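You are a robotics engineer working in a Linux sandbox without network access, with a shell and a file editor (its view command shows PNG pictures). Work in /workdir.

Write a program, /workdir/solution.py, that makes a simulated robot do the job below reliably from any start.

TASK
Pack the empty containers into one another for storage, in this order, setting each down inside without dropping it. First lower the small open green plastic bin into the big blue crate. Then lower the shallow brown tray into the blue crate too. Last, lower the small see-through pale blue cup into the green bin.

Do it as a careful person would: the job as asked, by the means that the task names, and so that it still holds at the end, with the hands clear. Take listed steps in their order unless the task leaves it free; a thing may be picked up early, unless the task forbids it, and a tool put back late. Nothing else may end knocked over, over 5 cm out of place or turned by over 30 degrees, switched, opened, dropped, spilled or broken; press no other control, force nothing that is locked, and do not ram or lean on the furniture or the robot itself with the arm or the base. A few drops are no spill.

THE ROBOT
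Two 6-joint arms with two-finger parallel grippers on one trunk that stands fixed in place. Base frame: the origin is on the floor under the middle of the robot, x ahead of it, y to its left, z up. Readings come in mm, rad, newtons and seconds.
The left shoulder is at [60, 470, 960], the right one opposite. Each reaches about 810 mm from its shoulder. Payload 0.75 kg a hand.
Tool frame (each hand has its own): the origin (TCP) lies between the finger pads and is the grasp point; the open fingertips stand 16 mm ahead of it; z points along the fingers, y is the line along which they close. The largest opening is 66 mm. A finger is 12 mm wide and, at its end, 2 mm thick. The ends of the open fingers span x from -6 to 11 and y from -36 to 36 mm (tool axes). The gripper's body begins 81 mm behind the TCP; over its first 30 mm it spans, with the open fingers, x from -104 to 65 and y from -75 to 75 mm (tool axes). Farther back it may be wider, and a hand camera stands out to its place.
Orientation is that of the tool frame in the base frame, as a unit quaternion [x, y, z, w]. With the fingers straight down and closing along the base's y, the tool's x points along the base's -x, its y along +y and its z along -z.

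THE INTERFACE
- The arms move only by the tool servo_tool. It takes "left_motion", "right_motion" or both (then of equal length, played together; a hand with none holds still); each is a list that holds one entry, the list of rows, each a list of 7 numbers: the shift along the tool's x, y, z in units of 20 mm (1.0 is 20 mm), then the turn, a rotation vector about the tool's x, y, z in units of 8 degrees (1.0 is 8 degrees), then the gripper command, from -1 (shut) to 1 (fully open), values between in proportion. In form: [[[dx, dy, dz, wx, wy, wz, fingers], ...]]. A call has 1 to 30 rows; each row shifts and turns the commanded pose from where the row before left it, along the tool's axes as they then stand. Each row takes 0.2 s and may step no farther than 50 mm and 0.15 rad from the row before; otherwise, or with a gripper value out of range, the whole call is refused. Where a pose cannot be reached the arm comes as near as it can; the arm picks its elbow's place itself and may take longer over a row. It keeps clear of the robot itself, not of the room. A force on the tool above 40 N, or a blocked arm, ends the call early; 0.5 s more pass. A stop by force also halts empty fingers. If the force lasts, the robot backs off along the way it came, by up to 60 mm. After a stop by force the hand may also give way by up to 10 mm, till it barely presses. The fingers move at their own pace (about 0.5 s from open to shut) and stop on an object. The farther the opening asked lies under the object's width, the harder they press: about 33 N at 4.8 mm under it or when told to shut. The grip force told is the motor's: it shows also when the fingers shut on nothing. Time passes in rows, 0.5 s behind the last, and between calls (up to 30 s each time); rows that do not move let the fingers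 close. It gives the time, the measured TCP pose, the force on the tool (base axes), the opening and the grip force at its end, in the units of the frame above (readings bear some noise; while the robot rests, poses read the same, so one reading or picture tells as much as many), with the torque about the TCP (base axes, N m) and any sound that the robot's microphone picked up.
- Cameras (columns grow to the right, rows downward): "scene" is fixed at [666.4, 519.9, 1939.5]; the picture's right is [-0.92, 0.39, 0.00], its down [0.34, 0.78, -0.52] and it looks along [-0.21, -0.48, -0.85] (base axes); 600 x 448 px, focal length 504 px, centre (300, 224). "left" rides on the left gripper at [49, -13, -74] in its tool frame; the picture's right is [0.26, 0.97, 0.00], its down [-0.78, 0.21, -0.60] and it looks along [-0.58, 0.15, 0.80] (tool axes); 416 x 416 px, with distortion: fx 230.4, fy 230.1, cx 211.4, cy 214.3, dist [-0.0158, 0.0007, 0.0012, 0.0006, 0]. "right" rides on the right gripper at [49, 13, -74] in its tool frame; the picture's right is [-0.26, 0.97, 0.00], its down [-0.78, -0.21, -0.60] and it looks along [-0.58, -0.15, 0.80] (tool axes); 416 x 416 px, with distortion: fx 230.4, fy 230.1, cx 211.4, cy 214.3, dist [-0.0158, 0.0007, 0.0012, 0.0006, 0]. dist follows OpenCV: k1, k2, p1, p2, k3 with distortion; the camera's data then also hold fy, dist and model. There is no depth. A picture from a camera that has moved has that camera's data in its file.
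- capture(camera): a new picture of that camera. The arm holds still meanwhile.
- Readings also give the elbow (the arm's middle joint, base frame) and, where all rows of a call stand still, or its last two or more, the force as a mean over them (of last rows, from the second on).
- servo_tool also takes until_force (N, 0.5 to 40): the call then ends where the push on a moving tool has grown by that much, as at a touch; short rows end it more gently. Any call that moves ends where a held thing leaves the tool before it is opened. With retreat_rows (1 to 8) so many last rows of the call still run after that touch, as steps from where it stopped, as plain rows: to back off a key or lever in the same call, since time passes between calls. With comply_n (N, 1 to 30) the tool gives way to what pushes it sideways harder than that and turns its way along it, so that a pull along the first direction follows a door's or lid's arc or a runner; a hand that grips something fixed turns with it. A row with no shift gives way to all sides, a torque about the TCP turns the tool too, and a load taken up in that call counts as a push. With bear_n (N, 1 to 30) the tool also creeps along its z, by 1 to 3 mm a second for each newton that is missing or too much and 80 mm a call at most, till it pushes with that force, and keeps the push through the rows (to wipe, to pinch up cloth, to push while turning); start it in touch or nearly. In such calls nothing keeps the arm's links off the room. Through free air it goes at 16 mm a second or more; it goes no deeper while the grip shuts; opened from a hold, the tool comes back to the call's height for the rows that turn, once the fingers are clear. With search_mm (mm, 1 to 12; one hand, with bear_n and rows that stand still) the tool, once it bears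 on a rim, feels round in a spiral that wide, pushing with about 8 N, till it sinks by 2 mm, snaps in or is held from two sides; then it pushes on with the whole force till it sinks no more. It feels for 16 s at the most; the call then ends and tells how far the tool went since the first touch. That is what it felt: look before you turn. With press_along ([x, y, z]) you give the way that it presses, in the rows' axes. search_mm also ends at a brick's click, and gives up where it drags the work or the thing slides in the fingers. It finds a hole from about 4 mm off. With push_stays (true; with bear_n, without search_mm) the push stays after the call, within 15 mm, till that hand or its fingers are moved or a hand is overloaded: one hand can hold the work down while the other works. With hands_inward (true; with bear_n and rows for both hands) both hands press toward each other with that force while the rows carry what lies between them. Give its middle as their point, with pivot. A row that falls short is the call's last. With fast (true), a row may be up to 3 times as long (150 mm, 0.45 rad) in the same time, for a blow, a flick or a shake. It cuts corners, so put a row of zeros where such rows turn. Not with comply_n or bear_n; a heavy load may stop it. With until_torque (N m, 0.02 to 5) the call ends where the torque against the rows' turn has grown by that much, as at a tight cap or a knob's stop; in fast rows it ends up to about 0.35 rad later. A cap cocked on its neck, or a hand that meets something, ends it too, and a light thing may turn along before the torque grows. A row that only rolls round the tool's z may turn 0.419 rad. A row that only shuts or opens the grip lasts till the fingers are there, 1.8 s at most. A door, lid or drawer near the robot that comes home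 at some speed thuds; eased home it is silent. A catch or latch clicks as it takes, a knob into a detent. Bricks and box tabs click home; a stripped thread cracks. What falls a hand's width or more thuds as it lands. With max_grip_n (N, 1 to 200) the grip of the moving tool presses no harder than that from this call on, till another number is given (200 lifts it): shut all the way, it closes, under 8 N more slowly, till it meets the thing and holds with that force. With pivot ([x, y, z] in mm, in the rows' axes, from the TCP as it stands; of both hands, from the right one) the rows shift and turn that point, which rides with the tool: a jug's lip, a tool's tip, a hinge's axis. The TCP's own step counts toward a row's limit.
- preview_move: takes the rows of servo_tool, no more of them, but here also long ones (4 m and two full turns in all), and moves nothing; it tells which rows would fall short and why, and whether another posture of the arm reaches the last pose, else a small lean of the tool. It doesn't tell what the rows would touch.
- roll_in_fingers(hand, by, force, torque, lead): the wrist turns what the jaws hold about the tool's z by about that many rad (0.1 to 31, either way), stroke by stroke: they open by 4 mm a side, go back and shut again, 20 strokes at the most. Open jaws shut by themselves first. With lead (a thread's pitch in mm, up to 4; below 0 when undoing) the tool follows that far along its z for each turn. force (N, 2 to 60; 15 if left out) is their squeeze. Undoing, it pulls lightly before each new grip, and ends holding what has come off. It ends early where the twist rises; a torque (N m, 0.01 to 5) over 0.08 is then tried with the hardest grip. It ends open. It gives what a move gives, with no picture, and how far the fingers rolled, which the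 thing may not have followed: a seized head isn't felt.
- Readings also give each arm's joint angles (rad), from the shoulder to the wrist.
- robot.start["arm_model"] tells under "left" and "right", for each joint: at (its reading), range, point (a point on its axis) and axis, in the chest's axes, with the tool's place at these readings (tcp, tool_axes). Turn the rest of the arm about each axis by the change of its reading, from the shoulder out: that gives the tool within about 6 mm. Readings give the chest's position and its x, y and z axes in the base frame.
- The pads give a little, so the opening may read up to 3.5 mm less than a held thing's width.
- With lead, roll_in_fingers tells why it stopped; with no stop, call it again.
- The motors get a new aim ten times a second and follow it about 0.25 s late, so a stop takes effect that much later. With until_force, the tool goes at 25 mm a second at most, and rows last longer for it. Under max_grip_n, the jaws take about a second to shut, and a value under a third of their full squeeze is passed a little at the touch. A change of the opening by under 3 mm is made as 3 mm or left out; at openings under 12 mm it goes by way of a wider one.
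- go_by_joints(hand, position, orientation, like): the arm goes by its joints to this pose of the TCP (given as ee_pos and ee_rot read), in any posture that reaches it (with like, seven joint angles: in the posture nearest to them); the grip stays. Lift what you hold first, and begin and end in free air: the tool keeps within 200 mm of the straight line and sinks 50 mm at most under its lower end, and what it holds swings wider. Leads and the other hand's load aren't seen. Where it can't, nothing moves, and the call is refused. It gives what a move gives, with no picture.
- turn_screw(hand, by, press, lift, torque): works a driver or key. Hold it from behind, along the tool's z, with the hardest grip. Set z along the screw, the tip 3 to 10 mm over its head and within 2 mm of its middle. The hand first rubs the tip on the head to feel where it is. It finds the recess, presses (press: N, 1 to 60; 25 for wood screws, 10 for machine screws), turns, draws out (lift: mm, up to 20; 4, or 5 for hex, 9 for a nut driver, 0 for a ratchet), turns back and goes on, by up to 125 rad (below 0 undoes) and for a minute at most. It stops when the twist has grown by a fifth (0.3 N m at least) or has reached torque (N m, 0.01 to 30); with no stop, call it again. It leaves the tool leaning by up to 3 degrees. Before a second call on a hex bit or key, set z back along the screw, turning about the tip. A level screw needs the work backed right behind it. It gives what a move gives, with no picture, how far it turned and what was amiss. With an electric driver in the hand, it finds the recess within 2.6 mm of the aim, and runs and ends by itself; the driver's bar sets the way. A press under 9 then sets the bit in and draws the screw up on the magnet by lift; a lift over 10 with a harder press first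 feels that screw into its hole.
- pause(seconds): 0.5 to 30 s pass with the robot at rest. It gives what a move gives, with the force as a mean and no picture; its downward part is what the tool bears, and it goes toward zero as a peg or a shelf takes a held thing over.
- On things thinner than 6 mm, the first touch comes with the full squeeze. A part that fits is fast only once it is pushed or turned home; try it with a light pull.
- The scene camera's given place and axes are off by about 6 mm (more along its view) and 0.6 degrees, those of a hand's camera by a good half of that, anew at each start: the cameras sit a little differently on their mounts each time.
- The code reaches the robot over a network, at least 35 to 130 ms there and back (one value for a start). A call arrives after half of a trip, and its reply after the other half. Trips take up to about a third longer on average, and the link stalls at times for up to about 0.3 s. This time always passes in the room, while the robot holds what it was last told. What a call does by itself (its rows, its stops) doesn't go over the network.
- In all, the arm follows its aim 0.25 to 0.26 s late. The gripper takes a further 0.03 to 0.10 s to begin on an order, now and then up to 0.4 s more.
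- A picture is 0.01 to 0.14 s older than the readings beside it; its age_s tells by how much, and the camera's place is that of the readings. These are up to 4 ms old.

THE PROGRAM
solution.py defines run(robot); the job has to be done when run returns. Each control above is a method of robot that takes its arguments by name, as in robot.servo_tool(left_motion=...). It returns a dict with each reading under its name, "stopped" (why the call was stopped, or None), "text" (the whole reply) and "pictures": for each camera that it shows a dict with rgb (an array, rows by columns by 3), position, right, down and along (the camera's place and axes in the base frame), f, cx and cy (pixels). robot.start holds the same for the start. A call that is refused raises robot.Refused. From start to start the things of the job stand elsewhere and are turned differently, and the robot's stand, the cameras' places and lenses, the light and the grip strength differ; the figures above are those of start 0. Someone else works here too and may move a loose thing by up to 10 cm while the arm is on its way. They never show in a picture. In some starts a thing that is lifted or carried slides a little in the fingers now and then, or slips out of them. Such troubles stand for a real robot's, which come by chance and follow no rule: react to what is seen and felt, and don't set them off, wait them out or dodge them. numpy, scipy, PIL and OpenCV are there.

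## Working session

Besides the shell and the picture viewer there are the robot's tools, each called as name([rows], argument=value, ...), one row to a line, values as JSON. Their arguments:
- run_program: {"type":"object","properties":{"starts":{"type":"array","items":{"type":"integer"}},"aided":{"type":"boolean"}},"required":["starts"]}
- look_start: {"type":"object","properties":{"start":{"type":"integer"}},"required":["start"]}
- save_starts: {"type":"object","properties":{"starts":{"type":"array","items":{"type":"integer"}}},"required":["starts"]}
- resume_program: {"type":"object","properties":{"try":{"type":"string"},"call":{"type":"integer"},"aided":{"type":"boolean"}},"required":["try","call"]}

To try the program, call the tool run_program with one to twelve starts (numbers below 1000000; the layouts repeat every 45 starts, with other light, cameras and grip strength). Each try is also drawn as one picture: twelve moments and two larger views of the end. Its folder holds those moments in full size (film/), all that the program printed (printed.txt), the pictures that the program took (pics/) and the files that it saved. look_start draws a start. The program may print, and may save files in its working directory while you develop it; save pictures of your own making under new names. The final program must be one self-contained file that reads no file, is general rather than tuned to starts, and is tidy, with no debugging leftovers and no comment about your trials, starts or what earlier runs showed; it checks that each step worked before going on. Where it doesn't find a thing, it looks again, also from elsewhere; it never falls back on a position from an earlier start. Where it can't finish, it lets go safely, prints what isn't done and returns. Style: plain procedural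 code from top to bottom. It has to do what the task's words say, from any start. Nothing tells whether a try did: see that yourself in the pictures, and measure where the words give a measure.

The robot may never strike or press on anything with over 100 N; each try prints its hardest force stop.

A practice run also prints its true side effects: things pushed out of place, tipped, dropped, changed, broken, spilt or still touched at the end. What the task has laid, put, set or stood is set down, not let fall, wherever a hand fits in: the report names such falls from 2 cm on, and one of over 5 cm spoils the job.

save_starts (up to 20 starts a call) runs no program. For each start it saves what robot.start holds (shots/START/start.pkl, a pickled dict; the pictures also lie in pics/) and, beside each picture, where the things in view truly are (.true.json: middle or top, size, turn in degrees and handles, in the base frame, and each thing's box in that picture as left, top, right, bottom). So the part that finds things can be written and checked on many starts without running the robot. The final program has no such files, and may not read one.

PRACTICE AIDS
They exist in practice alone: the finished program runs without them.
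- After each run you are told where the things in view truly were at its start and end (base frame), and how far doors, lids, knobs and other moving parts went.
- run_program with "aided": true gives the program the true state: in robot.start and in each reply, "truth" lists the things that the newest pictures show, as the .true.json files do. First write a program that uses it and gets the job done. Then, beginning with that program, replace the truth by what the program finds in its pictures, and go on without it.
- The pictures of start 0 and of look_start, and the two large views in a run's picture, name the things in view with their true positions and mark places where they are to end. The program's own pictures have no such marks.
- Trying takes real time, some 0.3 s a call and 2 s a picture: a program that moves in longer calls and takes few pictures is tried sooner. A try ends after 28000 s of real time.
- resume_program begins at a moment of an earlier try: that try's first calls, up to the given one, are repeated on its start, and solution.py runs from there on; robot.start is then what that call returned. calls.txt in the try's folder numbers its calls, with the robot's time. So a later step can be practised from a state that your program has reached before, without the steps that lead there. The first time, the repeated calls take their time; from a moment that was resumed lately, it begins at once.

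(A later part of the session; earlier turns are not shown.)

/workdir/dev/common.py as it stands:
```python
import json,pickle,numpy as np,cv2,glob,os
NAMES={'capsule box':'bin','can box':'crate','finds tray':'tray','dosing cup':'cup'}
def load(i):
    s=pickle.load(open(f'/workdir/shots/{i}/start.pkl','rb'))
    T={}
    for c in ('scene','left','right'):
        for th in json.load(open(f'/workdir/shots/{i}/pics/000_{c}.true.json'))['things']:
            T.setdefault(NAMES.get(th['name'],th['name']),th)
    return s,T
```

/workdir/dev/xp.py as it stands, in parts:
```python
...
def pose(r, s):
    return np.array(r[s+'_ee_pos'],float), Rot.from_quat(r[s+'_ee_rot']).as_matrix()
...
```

View /workdir/dev/v.png

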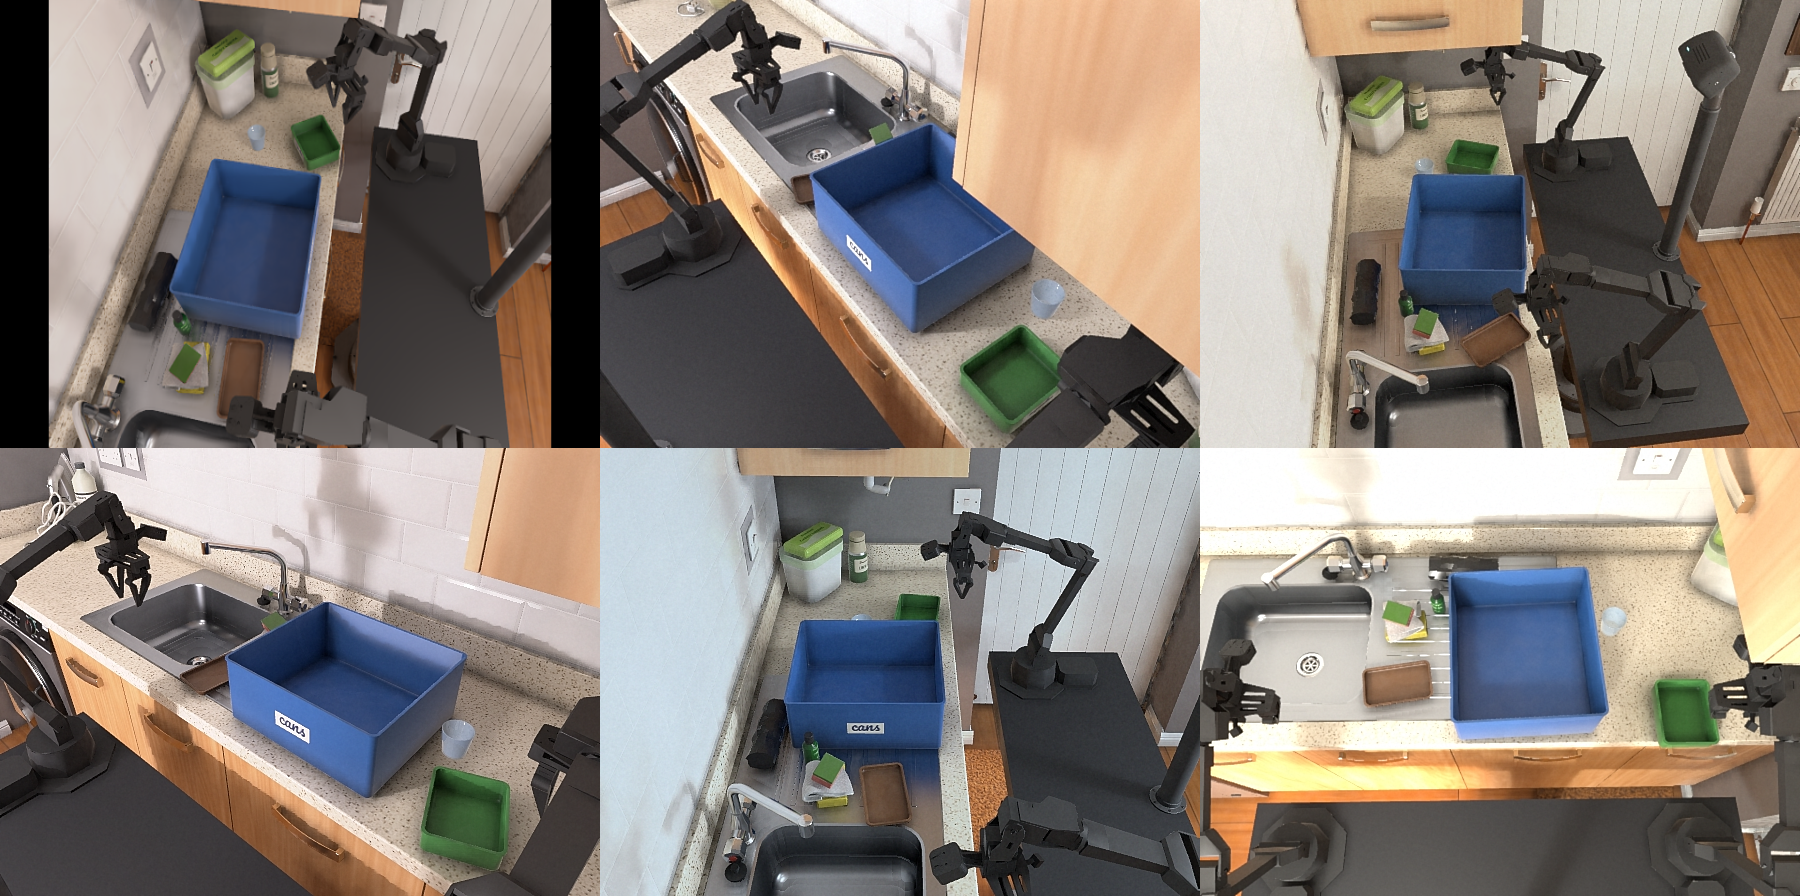

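```bash
cd /workdir/dev; python3 -c "
from common import *
A=np.zeros((3,3));b=np.zeros(3)
for i,(u,v) in [(26,(353,180)),(29,(466,123)),(10,(322,45))]:
    s,T=load(i);P=s['pictures']['scene']
    d=P['along']+P['right']*(u-P['cx'])/P['f']+P['down']*(v-P['cy'])/P['f']; d/=np.linalg.norm(d)
    o=P['position']-np.r_[np.array(T['air freshener']['centre'][:2])-[618,-622],0]
    M=np.eye(3)-np.outer(d,d);A+=M;b+=M@o
print(np.linalg.solve(A,b))
import os
ims=[]
for r in ['005_start9']:
    st,log=pickle.load(open(f'../runs/{r}/log.pkl','rb'))
    ims=[cp['pictures'][c]['rgb'][...,::-1] for c,_,cp in log]
    k=[1,3,4,6,7,9,10,11,13,14,16,17,19,20,21,22]
    ims=[ims[j] for j in k]
cv2.imwrite('v.png',np.vstack([np.hstack(ims[i:i+4]) for i in range(0,16,4)]))
"
```

```text
[ 289.48437862 -277.28650276 1429.02628579]
```

View /workdir/dev/v.png

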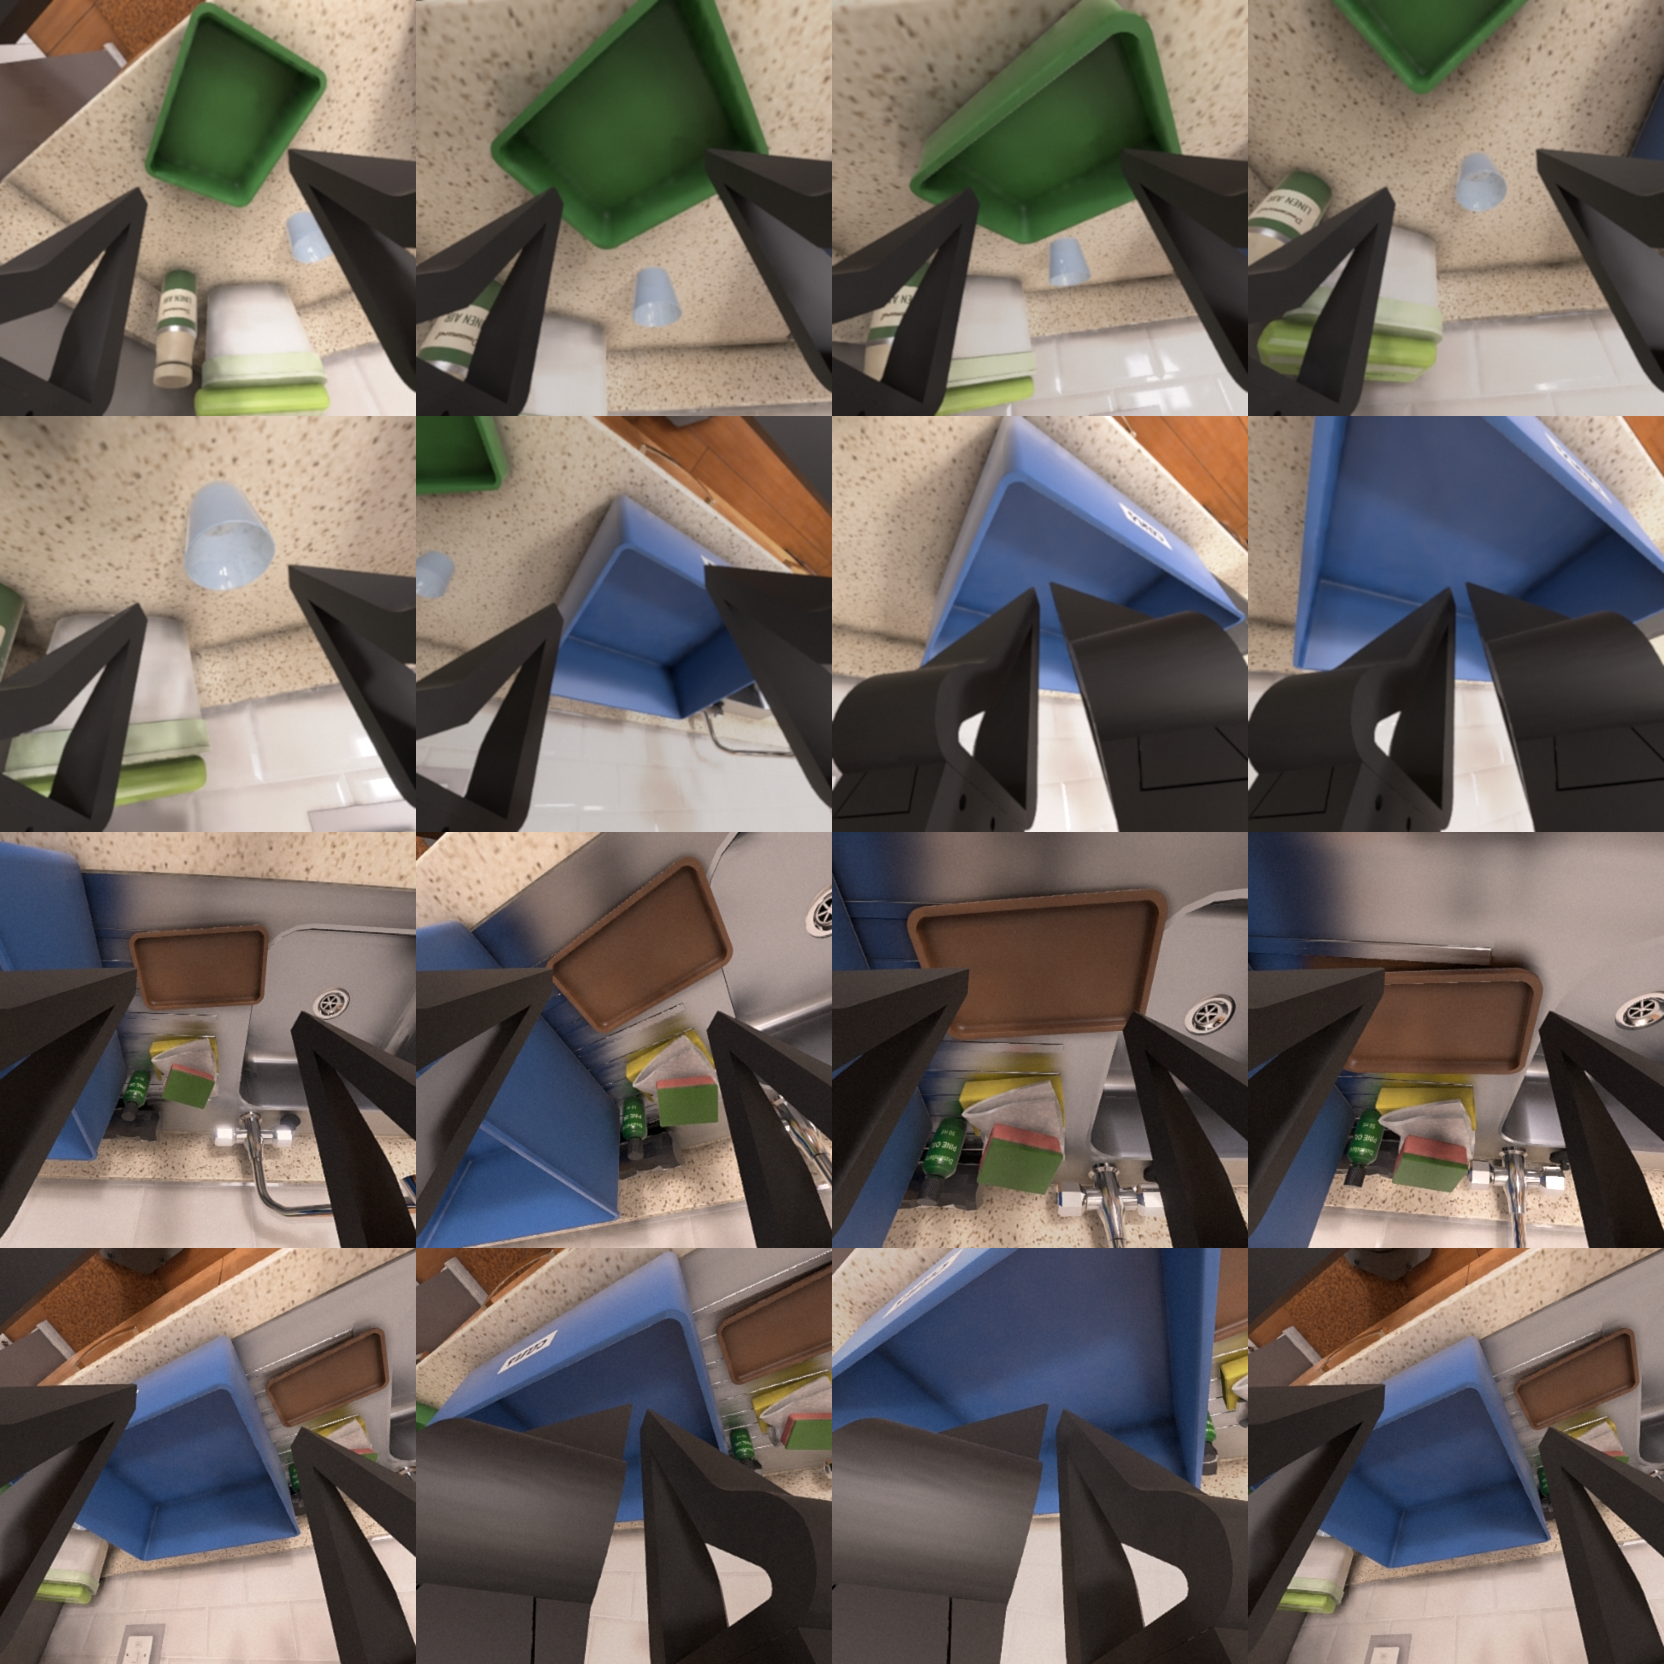

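```bash
cd /workdir/dev; cat > vis.py <<'E'
import numpy as np, cv2
from scipy.spatial.transform import Rotation as Rot
SHAPES={
 'crate':dict(top=(190,170,17),foot=(189,169,17),h=160,wall=7,floor=7),
 'bin':dict(top=(80,65,12),foot=(79,64,12),h=50,wall=7,floor=7),
 'tray':dict(top=(85,50,12),foot=(84,49,12),h=14,wall=5,floor=4),
 'cup':dict(top=(33,33,33),foot=(24,24,24),h=58,wall=1.5,floor=2)}
def rot(v): return Rot.from_rotvec(v).as_matrix()
def rz(a): return rot([0,0,a])
def ring(a,b,r,n=24,m=5):
    P=[];N=[]
    if a==r: 
        t=np.linspace(0,2*np.pi,72,endpoint=False); N=np.c_[np.cos(t),np.sin(t)]; return N*r,N
    for k in range(4):
        A,B=(a,b) if k%2==0 else (b,a)
        s=np.linspace(-(B-r),B-r,n); t=np.linspace(0,np.pi/2,m+2)[1:-1]
        p=np.r_[np.c_[np.full(n,A),s],np.c_[A-r+r*np.cos(t),B-r+r*np.sin(t)]]
        nn=np.r_[np.tile([1.,0],(n,1)),np.c_[np.cos(t),np.sin(t)]]
        M=rz(k*np.pi/2)[:2,:2]; P.append(p@M.T); N.append(nn@M.T)
    return np.vstack(P),np.vstack(N)
def rings(name):
    S=SHAPES[name]
    t,n=ring(*S['top']); f,_=ring(*S['foot'])
    return np.c_[t,np.full(len(t),S['h'])],np.c_[f,np.zeros(len(f))],np.c_[n,np.zeros(len(n))]
def view(pic,pivot=None):
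    img=pic['rgb']; f=pic['f']
    if 'dist' in pic:
        K=np.array([[f,0,pic['cx']],[0,pic['fy'],pic['cy']],[0,0,1]]); K2=K.copy(); K2[1,1]=f
        m=cv2.initUndistortRectifyMap(K,np.array(pic['dist'],float),None,K2,img.shape[1::-1],cv2.CV_32FC1)
        img=cv2.remap(img,*m,cv2.INTER_LINEAR,borderMode=cv2.BORDER_REPLICATE)
    U,_,V=np.linalg.svd(np.c_[pic['right'],pic['down'],pic['along']])
    pos=np.array(pic['position'],float)
    return dict(img=img.astype(np.float32),pos=pos,R=U@V,f=f,c=np.array([pic['cx'],pic['cy']]),pivot=pos if pivot is None else np.array(pivot,float))
def proj(v,P):
    d=(P-v['pos'])@v['R']
    return d[...,:2]/np.maximum(d[...,2:],1)*v['f']+v['c'],d[...,2]
def outline(name,eye):
    """silhouette points, tangents (object frame), kind 0 top 1 foot 2 side; and the inner part of the top ring (3)"""
    T,F,N=rings(name)
    tan=np.cross([0,0,1.],N)
    face=np.cross(tan,T-F)
    seen=((eye-T)*face).sum(1)>0
    P=[np.where(seen[:,None],F,T),T[seen]];D=[tan,tan[seen]];K=[seen.astype(int),np.full(seen.sum(),3)]
    for i in np.flatnonzero(seen!=np.roll(seen,-1)):
        j=(i+1)%len(T); k=max(2,int(SHAPES[name]['h']/5))
        s=np.linspace(.1,.9,k)[:,None]; a=(T[i]+T[j])/2; b=(F[i]+F[j])/2
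        P.append(a+s*(b-a)); D.append(np.tile((a-b)/np.linalg.norm(a-b)*(1 if seen[i] else -1),(k,1))); K.append(np.full(k,2))
    return np.vstack(P),np.vstack(D),np.concatenate(K)
E
cat > col.py <<'E'
from common import *
from vis import *
import vis
out={n:[] for n in list(SHAPES)+['counter']}
for i in range(35):
    s,T=load(i); v=view(s['pictures']['scene'])
    masks={}
    for n in SHAPES:
        t=T[n]; A,F,_=rings(n); P=np.r_[A,F]@rz(np.radians(t['yaw'])).T+[*t['centre'][:2],t['foot_top_z'][0]]
        m=np.zeros(v['img'].shape[:2],np.uint8); cv2.fillConvexPoly(m,cv2.convexHull(proj(v,P)[0].astype(np.int32)),1); masks[n]=m
    row=f'{i:2d}'
    for n in SHAPES:
        m=cv2.erode(masks[n],np.ones((9,9)))>0
        if n!='crate': m&=cv2.dilate(masks['crate'],np.ones((11,11)))==0
        if m.sum()<15: row+=' '*26; continue
        c=np.median(v['img'][m],0); S=c.sum()
        row+=f' | {n[:2]} {S/3:3.0f} rb{(c[0]-c[2])/S:5.2f} g{(2*c[1]-c[0]-c[2])/S:5.2f}'
    m=(cv2.dilate(masks['cup'],np.ones((35,35)))>0)&(cv2.dilate(masks['cup']|masks['crate']|masks['bin'],np.ones((9,9)))==0)
    c=np.median(v['img'][m],0); S=c.sum(); row+=f' | co {S/3:3.0f} rb{(c[0]-c[2])/S:5.2f} g{(2*c[1]-c[0]-c[2])/S:5.2f}'
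    print(row)
E
python3 col.py
```

```text
 0 | cr  85 rb-0.25 g-0.08 | bi  90 rb 0.02 g 0.43 | tr  88 rb 0.20 g-0.04 | cu 192 rb-0.02 g 0.01 | co 193 rb 0.07 g 0.02
 1 | cr  96 rb-0.24 g-0.05 | bi  72 rb 0.05 g 0.47 | tr  93 rb 0.20 g-0.03 | cu 190 rb-0.03 g 0.02 | co 195 rb 0.08 g 0.03
 2 | cr  73 rb-0.24 g-0.06 | bi  58 rb 0.10 g 0.43 | tr  70 rb 0.28 g-0.08                           | co 157 rb 0.14 g-0.01
 3 | cr  70 rb-0.23 g-0.09 | bi  46 rb 0.07 g 0.40 | tr  69 rb 0.21 g-0.06 | cu 144 rb-0.01 g-0.02 | co 127 rb 0.10 g-0.01
 4 | cr  84 rb-0.29 g-0.06 | bi  63 rb 0.04 g 0.45 | tr  78 rb 0.20 g-0.03                           | co 188 rb 0.07 g 0.02
 5 | cr 105 rb-0.27 g-0.09 | bi  78 rb 0.03 g 0.33 | tr 122 rb 0.14 g-0.04 | cu 200 rb-0.04 g 0.00 | co 215 rb 0.03 g 0.02
 6 | cr  76 rb-0.23 g-0.09 | bi  58 rb 0.07 g 0.44 | tr  72 rb 0.23 g-0.05                           | co 166 rb 0.10 g 0.01
 7 | cr  70 rb-0.25 g-0.07 | bi  60 rb 0.02 g 0.06 | tr  66 rb 0.17 g-0.04 | cu 142 rb-0.06 g 0.00 | co  60 rb 0.03 g-0.01
 8 | cr  93 rb-0.19 g-0.08 | bi  72 rb 0.06 g 0.35 | tr 113 rb 0.20 g-0.05 | cu 187 rb 0.01 g 0.00 | co 180 rb 0.09 g 0.00
 9 | cr  71 rb-0.29 g-0.09 | bi  48 rb 0.03 g 0.47 | tr  67 rb 0.19 g-0.05 | cu 159 rb-0.05 g-0.01 | co 147 rb 0.07 g 0.01
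10 | cr  67 rb-0.26 g-0.05 | bi  51 rb 0.06 g 0.45 | tr  76 rb 0.24 g-0.05 | cu 155 rb-0.02 g 0.02 | co 157 rb 0.09 g 0.02
11 | cr  99 rb-0.23 g-0.07 | bi  68 rb 0.05 g 0.37 | tr 102 rb 0.18 g-0.05 | cu 183 rb-0.01 g 0.00 | co 199 rb 0.08 g 0.00
12 | cr  96 rb-0.27 g-0.07 | bi  56 rb 0.04 g 0.44 | tr  92 rb 0.21 g-0.06                           | co 206 rb 0.08 g 0.00
13 | cr  77 rb-0.27 g-0.06 | bi  53 rb 0.05 g 0.46 | tr  71 rb 0.22 g-0.05 | cu 168 rb-0.03 g 0.01 | co 153 rb 0.09 g 0.02
14 | cr  79 rb-0.29 g-0.08 | bi  58 rb 0.03 g 0.44 | tr  82 rb 0.19 g-0.04 | cu 157 rb-0.03 g 0.01 | co 176 rb 0.06 g 0.02
15 | cr  91 rb-0.27 g-0.05 | bi  56 rb 0.00 g 0.46 | tr 102 rb 0.14 g-0.01 | cu 182 rb-0.05 g 0.01 | co 186 rb 0.04 g 0.03
16 | cr  78 rb-0.29 g-0.09 | bi  53 rb 0.04 g 0.41 | tr  80 rb 0.19 g-0.05 | cu 145 rb-0.04 g-0.01 | co 130 rb 0.08 g 0.01
17 | cr  64 rb-0.32 g-0.10 | bi  41 rb 0.02 g 0.46 | tr  64 rb 0.20 g-0.06 | cu 145 rb-0.05 g-0.01 | co 127 rb 0.07 g 0.01
18 | cr  78 rb-0.22 g-0.08 | bi  56 rb 0.07 g 0.44 | tr  75 rb 0.23 g-0.05 | cu 162 rb 0.01 g 0.01 | co 169 rb 0.10 g 0.02
19 | cr  72 rb-0.27 g-0.08 | bi  40 rb 0.05 g 0.49 | tr  80 rb 0.20 g-0.05 | cu 143 rb-0.03 g-0.00 | co 142 rb 0.09 g 0.01
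20 | cr  79 rb-0.30 g-0.07 | bi  55 rb 0.02 g 0.44 | tr  78 rb 0.18 g-0.04 | cu 144 rb-0.05 g 0.00 | co 164 rb 0.05 g 0.01
21 | cr  82 rb-0.26 g-0.08 | bi  56 rb 0.04 g 0.46 | tr  58 rb 0.05 g 0.01 | cu 173 rb-0.05 g-0.01 | co 160 rb 0.08 g 0.01
22 | cr  68 rb-0.30 g-0.08 | bi  43 rb 0.03 g 0.45 | tr  66 rb 0.20 g-0.05 | cu 146 rb-0.05 g 0.00 | co 138 rb 0.07 g 0.01
23 | cr  72 rb-0.35 g-0.09 | bi  43 rb-0.01 g 0.48 | tr  73 rb 0.17 g-0.04                           | co 138 rb 0.04 g 0.02
24 | cr  71 rb-0.24 g-0.07 | bi  53 rb 0.06 g 0.46 | tr  66 rb 0.22 g-0.06 | cu 144 rb-0.05 g-0.02 | co 145 rb 0.08 g 0.01
25 | cr  85 rb-0.31 g-0.09 | bi  53 rb 0.00 g 0.46 | tr  86 rb 0.16 g-0.04 | cu 171 rb-0.06 g-0.01 | co 171 rb 0.05 g 0.01
26 | cr  80 rb-0.24 g-0.10 | bi  65 rb 0.03 g 0.31 | tr  77 rb 0.14 g-0.04 | cu 163 rb-0.03 g-0.01 | co 162 rb 0.06 g-0.00
27 | cr  85 rb-0.26 g-0.06 | bi  62 rb 0.04 g 0.47 | tr  82 rb 0.20 g-0.03 | cu 188 rb-0.04 g 0.02 | co 177 rb 0.07 g 0.03
28 | cr  72 rb-0.29 g-0.08 | bi  51 rb 0.04 g 0.46 | tr  67 rb 0.22 g-0.04 | cu 154 rb-0.04 g 0.00 | co 160 rb 0.07 g 0.01
29 | cr  81 rb-0.23 g-0.11 | bi  62 rb 0.03 g 0.35 | tr  76 rb 0.16 g-0.06 | cu 156 rb-0.05 g-0.02 | co 133 rb 0.07 g-0.01
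30 | cr  71 rb-0.24 g-0.09 | bi  71 rb 0.05 g 0.35 | tr  75 rb 0.13 g-0.07 | cu 123 rb 0.01 g 0.02 | co  59 rb 0.05 g-0.01
31 | cr 102 rb-0.23 g-0.08 | bi  68 rb 0.05 g 0.44 | tr 111 rb 0.19 g-0.03 | cu 209 rb-0.02 g 0.01 | co 200 rb 0.08 g 0.02
32 | cr  78 rb-0.29 g-0.09 | bi  49 rb 0.03 g 0.44 | tr  80 rb 0.20 g-0.04 | cu 152 rb-0.05 g 0.00 | co 154 rb 0.07 g 0.02
33 | cr  71 rb-0.32 g-0.08 | bi  38 rb 0.02 g 0.49 | tr  73 rb 0.21 g-0.05 | cu 149 rb-0.02 g-0.01 | co 148 rb 0.06 g 0.01
34 | cr  83 rb-0.22 g-0.06 | bi  63 rb 0.06 g 0.45 | tr  87 rb 0.22 g-0.06 | cu 185 rb 0.00 g-0.01 | co 179 rb 0.10 g 0.00
```

```bash
cd /workdir/dev; cat >> vis.py <<'E'
def ramp(x,lo,hi): return np.clip((x-lo)/(hi-lo),0,1)
def likeness(v,name):
    r,g,b=np.moveaxis(cv2.GaussianBlur(v['img'],(0,0),0.7),-1,0)
    s=r+g+b+15
    warm,green=(r-b)/s,(2*g-r-b)/s
    if name=='crate': return ramp(-warm,0.04,0.14)
    if name=='bin': return ramp((g-np.maximum(r,b))/s,0.03,0.11)
    if name=='tray': return ramp((r-g)/s,0.04,0.09)*ramp(warm,0.06,0.13)*ramp(-s,-560,-460)
    ok=(s>250)&(warm>0.01)&(warm<0.17)&(np.abs(green)<0.06)
    ref=np.percentile(warm[ok],60)
    return ramp(ref-warm,0.03,0.09)*ramp(s,180,280)*ramp(warm,-0.2,-0.13)
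def finger_mask(v,p,R,gap):
    m=np.zeros(v['img'].shape[:2],np.uint8)
    for sg in(-1,1):
        pts=[(x,sg*(gap/2+t),z) for z,xs,ts in((19,(-9,14),(-3,6)),(-48,(-32,36),(-3,32)),(-60,(-32,36),(-3,32))) for x in xs for t in ts]
        uv,_=proj(v,p+np.array(pts,float)@R.T)
        cv2.fillConvexPoly(m,cv2.convexHull(uv.clip(-5000,5000).astype(np.int32)),1)
    return m>0
def sample(img,uv):
    return cv2.remap(img,uv[...,0].astype(np.float32),uv[...,1].astype(np.float32),cv2.INTER_LINEAR,borderMode=cv2.BORDER_REPLICATE)
def moved(v,x):
    D=rot(x[:3]); return dict(v,pos=v['pivot']+x[3:6]+D@(v['pos']-v['pivot']),R=D@v['R'])
def fit(v,name,p0,R0,sig,hide=None,radii=(14,9,6,4,3),x0=None,like=None,dbg=None):
    like=likeness(v,name).astype(np.float32) if like is None else like
    H,W=like.shape; x=np.zeros(12) if x0 is None else x0.copy(); sig=np.array(sig,float)
    hid=np.zeros((H,W),np.float32) if hide is None else hide.astype(np.float32)
    def pr(x,P): return proj(moved(v,x),P@(rot(x[6:9])@R0).T+p0+x[9:])
    for rad in radii:
        eye=(moved(v,x)['pos']-p0-x[9:])@(rot(x[6:9])@R0)
        P,D,K=outline(name,eye)
        P,D,K=P[K<3],D[K<3],K[K<3]
        uv,z=pr(x,P); t=pr(x,P+D*.5)[0]-uv; t/=np.linalg.norm(t,axis=1,keepdims=True)+1e-9
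        n=np.c_[-t[:,1],t[:,0]]
        ok=(z>25)&(uv[:,0]>4)&(uv[:,0]<W-5)&(uv[:,1]>4)&(uv[:,1]<H-5)
        if ok.sum()<8: return None
        P,uv,n,K=P[ok],uv[ok],n[ok],K[ok]
        s=np.arange(-rad-3,rad+3.01,.5)
        line=uv[:,None]+s[:,None]*n[:,None]
        L=sample(like,line); Hd=sample(hid,line); C=sample(v['img'],line)
        cs=np.cumsum(L,1); m=len(s); j=np.arange(6,m-6)
        step=((cs[:,j-1]-cs[:,j-6])-(cs[:,j+5]-cs[:,j]))/5
        ch=np.cumsum(Hd,1); step[(ch[:,j+5]-ch[:,j-6])>0]=0
        k=(step*np.exp(-.5*(s[j]/rad)**2*.7)).argmax(1); I=np.arange(len(k))
        good=step[I,k]>.4; k=j[k]
        d=C[I,k-5]-C[I,k+5]; d/=np.linalg.norm(d,axis=1,keepdims=True)+1e-6
        G=np.maximum(((C[:,:-2]-C[:,2:])*d[:,None]).sum(-1),0)**2
        w=G*(np.abs(np.arange(1,m-1)-k[:,None])<=4)
        off=(w*s[1:-1]).sum(1)/(w.sum(1)+1e-6)
        tgt=uv+off[:,None]*n
        seen=Hd[:,m//2]==0
        if good.sum()<8: return None
        Pg,ng,tg=P[good],n[good],tgt[good]
        res=lambda x:((pr(x,Pg)[0]-tg)*ng).sum(1)
        for it in range(4):
            r=res(x); eps=np.where(np.arange(12)//3%2,1e-2,1e-4)
            J=np.stack([(res(x+e*np.eye(12)[i])-r)/e for i,e in enumerate(eps)],1)
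            wt=1/(1+(r/max(1.,rad/4))**2)/2.0**2
            A=J.T@(J*wt[:,None])+np.diag(1/sig**2)
            x=x-np.linalg.solve(A,J.T@(wt*r)+x/sig**2)
    r=res(x); inl=np.abs(r)<1.5
    if dbg is not None: dbg.update(uv=pr(x,P)[0],tg=tg,inl=inl,r=r,K=K[good],P=Pg)
    return dict(x=x,p=p0+x[9:],R=rot(x[6:9])@R0,share=inl.sum()/max(seen.sum(),1),n=int(inl.sum()),rms=float(np.sqrt(np.mean(r[inl]**2))) if inl.any() else 9,cov=np.linalg.inv(A))
def draw(v,dbg,im=None,S=1):
    if im is None: im=cv2.resize(v['img'][...,::-1].astype(np.uint8),None,fx=S,fy=S,interpolation=cv2.INTER_CUBIC)
    if 'uv' in dbg:
        for u in dbg['uv']: cv2.circle(im,tuple(((u+.5)*S-.5).round().astype(int)),1,(0,255,255),-1)
        for u,i in zip(dbg['tg'],dbg['inl']):
            if not i: cv2.circle(im,tuple(((u+.5)*S-.5).round().astype(int)),1,(0,0,255),-1)
    return im
E
cat > t1.py <<'E'
from common import *
from vis import *
from xp import pose
import sys
np.set_printoptions(precision=1,suppress=True,linewidth=200)
targets=['bin']*6+['cup']*3+['crate']*4+['tray']*6+['crate']*4
for run in sys.argv[1:]:
  st,log=pickle.load(open(f'../runs/{run}/log.pkl','rb')); ims=[]
  for (c,r,cp),n in zip(log,targets):
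    T={NAMES.get(t['name']):t for t in cp['truth']}
    p,R=pose(cp,c); v=view(cp['pictures'][c],p); t=T[n]
    hide=finger_mask(v,p,R,r[c+'_finger_gap']); dbg={}
    p0=np.array([*t['centre'][:2],t['foot_top_z'][0]]); R0=rz(np.radians(t['yaw']))
    f=fit(v,n,p0,R0,[.07]*3+[8]*3+[1e-5,1e-5,.005]+[.3]*3,hide,radii=(25,18,12,8,5,3,3),dbg=dbg)
    im=draw(v,dbg); cv2.drawContours(im,cv2.findContours(hide.astype(np.uint8),0,2)[0],-1,(255,0,255)); ims.append(im)
    if f: print(c[0],n[:3],np.array(r[c+'_joint angles'])[[0,1,3,4,5,6]].round(1),'tool rot',np.degrees(R.T@f['x'][:3]),'dp',f['x'][3:6],'sd',np.degrees(np.sqrt(np.diag(f['cov']))[:3]).max().round(1),f"{f['share']:.2f} {f['n']} {f['rms']:.2f}")
  ims=[ims[j] for j in [0,1,3,6,7,9,10,11,13,14,16,20]]
  cv2.imwrite(f'v.png',np.vstack([np.hstack(ims[i:i+4]) for i in range(0,12,4)]))
E
python3 t1.py 005_start9 005_start32
```

```text
Traceback (most recent call last):
  File "/workdir/dev/t1.py", line 11, in <module>
    p,R=pose(cp,c); v=view(cp['pictures'][c],p); t=T[n]
        ~~~~^^^^^^
  File "/workdir/dev/xp.py", line 4, in pose
    return np.array(r[s+'_ee_pos'],float), Rot.from_quat(r[s+'_ee_rot']).as_matrix()
                    ~^^^^^^^^^^^^^
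KeyError: 'right_ee_pos'
```

View /workdir/dev/v.png

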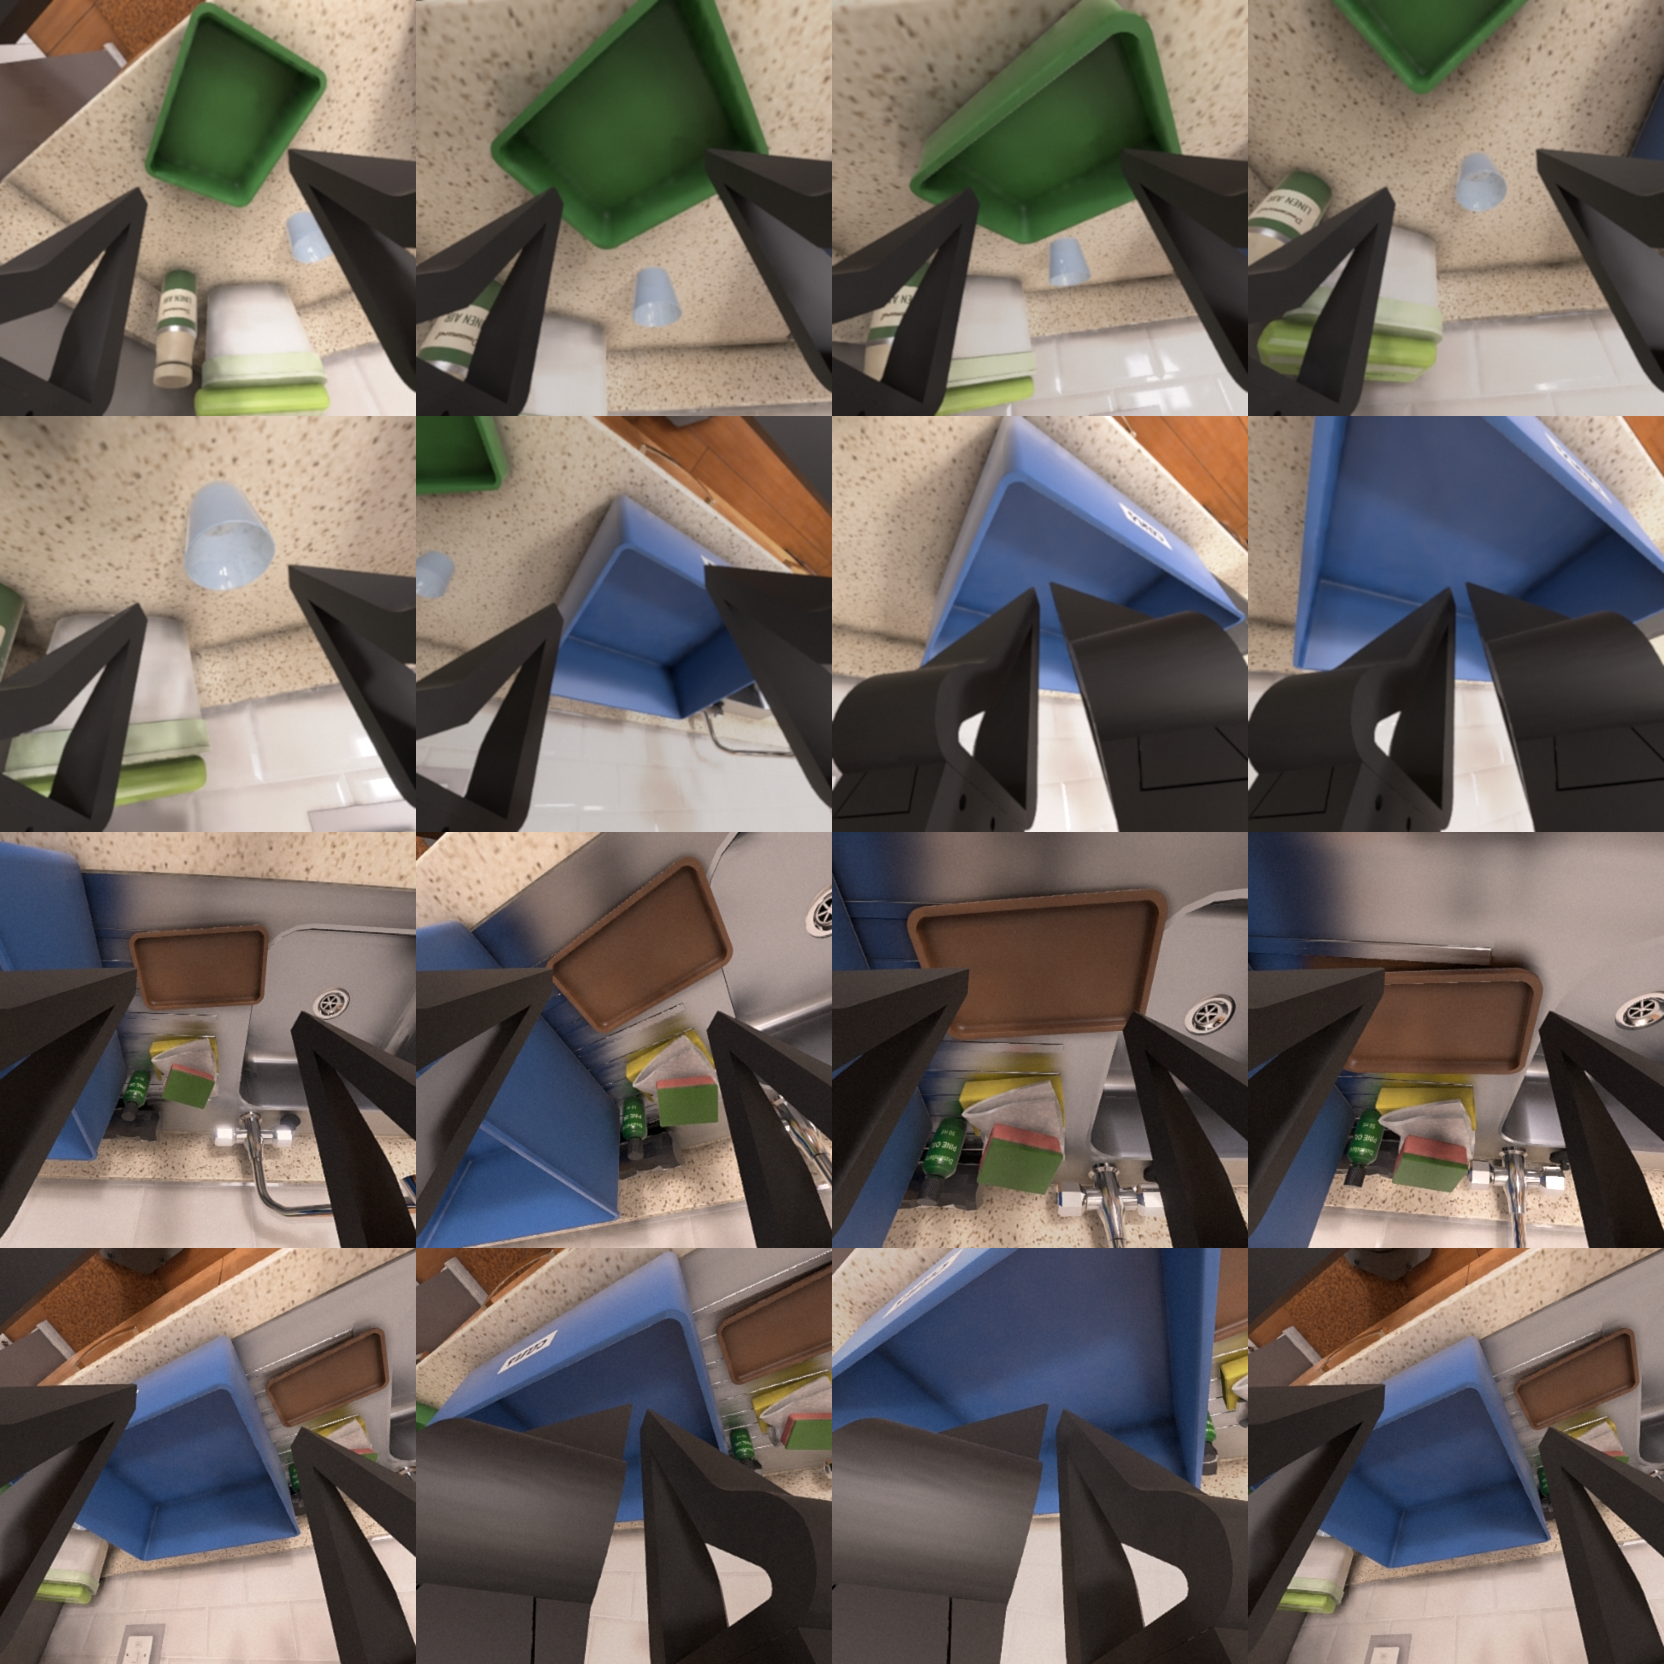

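```bash
cd /workdir/dev; sed -i 's/p,R=pose(cp,c)/p,R=pose(r,c)/' t1.py; python3 t1.py 005_start9 005_start32
```

```text
r bin [ 0.2 -0.2  1.4  0.   1.9  0. ] tool rot [-0.8  0.7  1.1] dp [10.9  3.  -4.4] sd 1.3 0.93 112 0.80
r bin [ 0.2 -0.1  1.5  0.   1.8  0.5] tool rot [-1.3 -0.8  1.3] dp [ 3.1  1.7 -7.7] sd 1.1 1.00 103 0.37
r bin [ 0.2 -0.1  1.5 -0.   1.8 -0.5] tool rot [-0.9 -0.6  1.4] dp [ 6.8  2.5 -6.3] sd 1.0 1.00 111 0.42
r bin [ 0.2 -0.1  1.7 -0.   1.5  0. ] tool rot [-0.3 -1.5  1.7] dp [ 2.4  2.4 -5.3] sd 0.9 1.00 72 0.34
r bin [ 0.2 -0.4  2.2 -0.   1.1  0. ] tool rot [-1.5 -2.3  1.9] dp [ 0.8 -1.5 -1.7] sd 1.2 0.59 47 0.35
r bin [ 0.2 -0.3  1.5 -0.   1.7  0. ] tool rot [-2.3  0.8  1.2] dp [11.3 -2.8 -0.7] sd 1.1 0.67 91 0.67
r cup [ 0.2  0.3  1.  -0.   1.8 -0. ] tool rot [-0.7 -1.8  0.5] dp [-3.2 -0.8  4.1] sd 2.9 0.96 90 0.38
r cup [ 0.2  0.3  1.3 -0.1  1.1  0.2] tool rot [-1.1 -1.4  0.3] dp [-2.3  0.1  3.7] sd 3.7 0.92 85 0.55
r cup [ 0.2  0.3  0.8 -0.   1.9  0. ] tool rot [-0.9 -1.6  0.4] dp [-2.7 -1.   5.3] sd 3.0 0.98 92 0.41
r cra [ 0.8  0.2  0.8 -0.   2.   0. ] tool rot [ 2.2 -0.3  4. ] dp [  0.1 -10.8  -1.8] sd 1.1 0.39 27 0.64
r cra [ 0.8  0.2  1.  -0.   1.7  0. ] tool rot [-1.   3.3  1. ] dp [-2.5 -1.3 -0.5] sd 1.6 0.52 22 0.26
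r cra [ 0.8  0.3  0.9 -0.   1.5  0. ] tool rot [-3.   2.2  3.5] dp [-1.2  6.3 -1.8] sd 3.0 0.67 22 0.28
r cra [ 0.8  0.2  0.8 -0.   2.   0. ] tool rot [ 2.  -0.4  4.1] dp [  0.1 -11.2  -1.6] sd 1.2 0.42 28 0.67
l tra [ 0.3  0.1  1.1 -0.   2.   0. ] tool rot [ 0.2  0.5 -2.2] dp [ 10.7  -0.6 -15.1] sd 1.3 0.98 99 0.60
l tra [ 0.3  0.1  1.3 -0.   1.7 -0.5] tool rot [ 2.2 -0.1 -2.2] dp [ 10.8   0.4 -13.9] sd 1.5 0.89 93 0.63
l tra [ 0.3  0.1  1.3 -0.   1.7  0.5] tool rot [-0.3  1.3 -2.5] dp [ 12.7   3.7 -12.2] sd 1.7 0.84 87 0.52
l tra [ 0.3  0.2  1.5 -0.   1.5  0. ] tool rot [ 0.7  3.1 -2.3] dp [ 14.7  -1.3 -10.9] sd 1.4 0.94 73 0.52
l tra [ 0.3 -0.1  1.9 -0.   1.1  0. ] tool rot [ 2.   0.6 -5.9] dp [13.1 -2.6 -2.8] sd 2.4 0.50 23 0.60
l tra [ 0.3 -0.   1.3 -0.   1.7  0. ] tool rot [ 0.1  0.5 -2. ] dp [ 12.9  -2.  -13.9] sd 1.3 0.82 86 0.47
l cra [ 0.8 -0.1  1.1 -0.   2.   0. ] tool rot [ 0.4  0.1 -2. ] dp [-0.9  4.7 -0.5] sd 1.0 0.54 36 0.18
l cra [ 0.8 -0.1  1.2 -0.   1.7  0. ] tool rot [ 1.9  2.4 -2.1] dp [-2.6 -0.4 -0.5] sd 1.6 0.53 25 0.60
l cra [ 0.8  0.1  1.2 -0.   1.4  0. ] tool rot [ 1.8  3.7 -3.8] dp [ 4.9 -7.7 -4.6] sd 2.6 0.89 33 0.69
l cra [ 0.8 -0.   1.  -0.   2.  -0. ] tool rot [ 0.4  0.  -1.9] dp [-1.7  7.1 -0.5] sd 1.0 0.55 36 0.25
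r bin [ 0.2 -0.3  1.5 -0.   1.9 -0. ] tool rot [-1.7  0.8  1.1] dp [ 9.7  3.2 -5.8] sd 1.3 0.81 97 0.68
r bin [ 0.2 -0.2  1.6  0.   1.8  0.5] tool rot [-1.1  0.3  1.4] dp [ 6.3  3.4 -7.9] sd 1.1 0.99 100 0.38
r bin [ 0.2 -0.2  1.6 -0.   1.8 -0.5] tool rot [-1.7 -0.7  1.7] dp [ 5.9  5.3 -6.7] sd 1.2 1.00 122 0.42
r bin [ 0.2 -0.2  1.9 -0.   1.5 -0. ] tool rot [-0.9 -0.2  1.8] dp [ 4.9  5.2 -5. ] sd 0.9 1.01 71 0.42
r bin [ 0.2 -0.6  2.3 -0.   1.1 -0. ] tool rot [-1.7 -1.9  1.8] dp [ 0.   1.5 -2.3] sd 0.7 0.66 60 0.38
r bin [ 0.2 -0.4  1.6 -0.   1.8 -0. ] tool rot [-2.  -0.6  1.3] dp [ 4.5  1.2 -7. ] sd 1.1 0.74 96 0.49
r cup [ 0.   0.1  1.2  0.   1.7 -0. ] tool rot [-1.  -0.8 -0.5] dp [-1.2  1.   4.4] sd 2.9 0.98 92 0.45
r cup [ 0.1  0.1  1.6 -0.1  1.1  0.2] tool rot [-1.2 -0.6  0.2] dp [-1.   1.7  3.8] sd 3.7 0.94 88 0.50
r cup [0.  0.1 1.1 0.  1.8 0. ] tool rot [-0.9 -0.7 -0.8] dp [-1.   1.7  5.4] sd 3.0 0.99 93 0.47
r cra [ 0.8 -0.1  1.1 -0.   2.   0. ] tool rot [-1.  -0.8  1. ] dp [ -0.7 -10.6   2.1] sd 1.0 0.72 53 0.35
r cra [ 0.8 -0.1  1.3 -0.   1.7  0. ] tool rot [-1.4 -0.4  1.3] dp [ 2.1  5.6 -5.6] sd 1.3 0.69 38 0.27
r cra [ 0.8 -0.   1.3 -0.   1.4  0. ] tool rot [-0.6 -0.1  1.3] dp [ 0.4  5.8 -2.8] sd 2.1 1.00 18 0.14
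r cra [ 0.8 -0.1  1.1 -0.   2.   0. ] tool rot [-1.3 -0.9  0.8] dp [ -0.2 -10.6   1.9] sd 1.0 0.75 55 0.46
l tra [0.4 0.3 0.8 0.  2.1 0. ] tool rot [ 0.7  1.2 -2.2] dp [ -7.2  -0.3 -11.6] sd 1.4 0.94 113 0.56
l tra [ 0.4  0.3  1.  -0.   1.8 -0.5] tool rot [ 1.1  0.4 -3.1] dp [-7.9 -0.3 -9.2] sd 1.9 0.93 96 0.55
l tra [ 0.4  0.3  1.  -0.   1.8  0.5] tool rot [-0.3  1.8 -2.6] dp [-5.7 -0.9 -8.9] sd 1.9 0.94 89 0.50
l tra [ 0.4  0.3  1.3 -0.   1.6  0. ] tool rot [ 0.8  1.5 -3.5] dp [-4.9  0.  -5.2] sd 1.2 0.95 104 0.61
l tra [ 0.4  0.   1.8 -0.   1.1  0. ] tool rot [ 1.7  3.1 -5. ] dp [ 6.1 -0.2 -6. ] sd 1.0 0.69 74 0.45
l tra [ 0.4  0.1  1.1 -0.   1.8  0. ] tool rot [ 1.   1.3 -2.8] dp [ -6.7  -1.  -13.4] sd 1.3 0.96 115 0.51
l cra [ 0.9  0.1  0.8 -0.   2.   0. ] tool rot [ 1.6  2.6 -2.1] dp [-3.4  5.9 -0.4] sd 0.8 0.72 48 0.26
l cra [ 0.9  0.1  1.  -0.   1.7 -0. ] tool rot [ 1.   3.4 -4.2] dp [-2.7  2.1 -1.6] sd 1.6 0.62 39 0.35
l cra [ 0.9  0.3  1.  -0.   1.5  0. ] tool rot [-2.4  6.  -2.4] dp [-3.9  5.7  0. ] sd 2.9 0.46 12 0.47
l cra [ 0.9  0.2  0.8 -0.   2.   0. ] tool rot [ 1.7  2.6 -2.1] dp [-3.   6.9  0. ] sd 0.8 0.76 50 0.30
```

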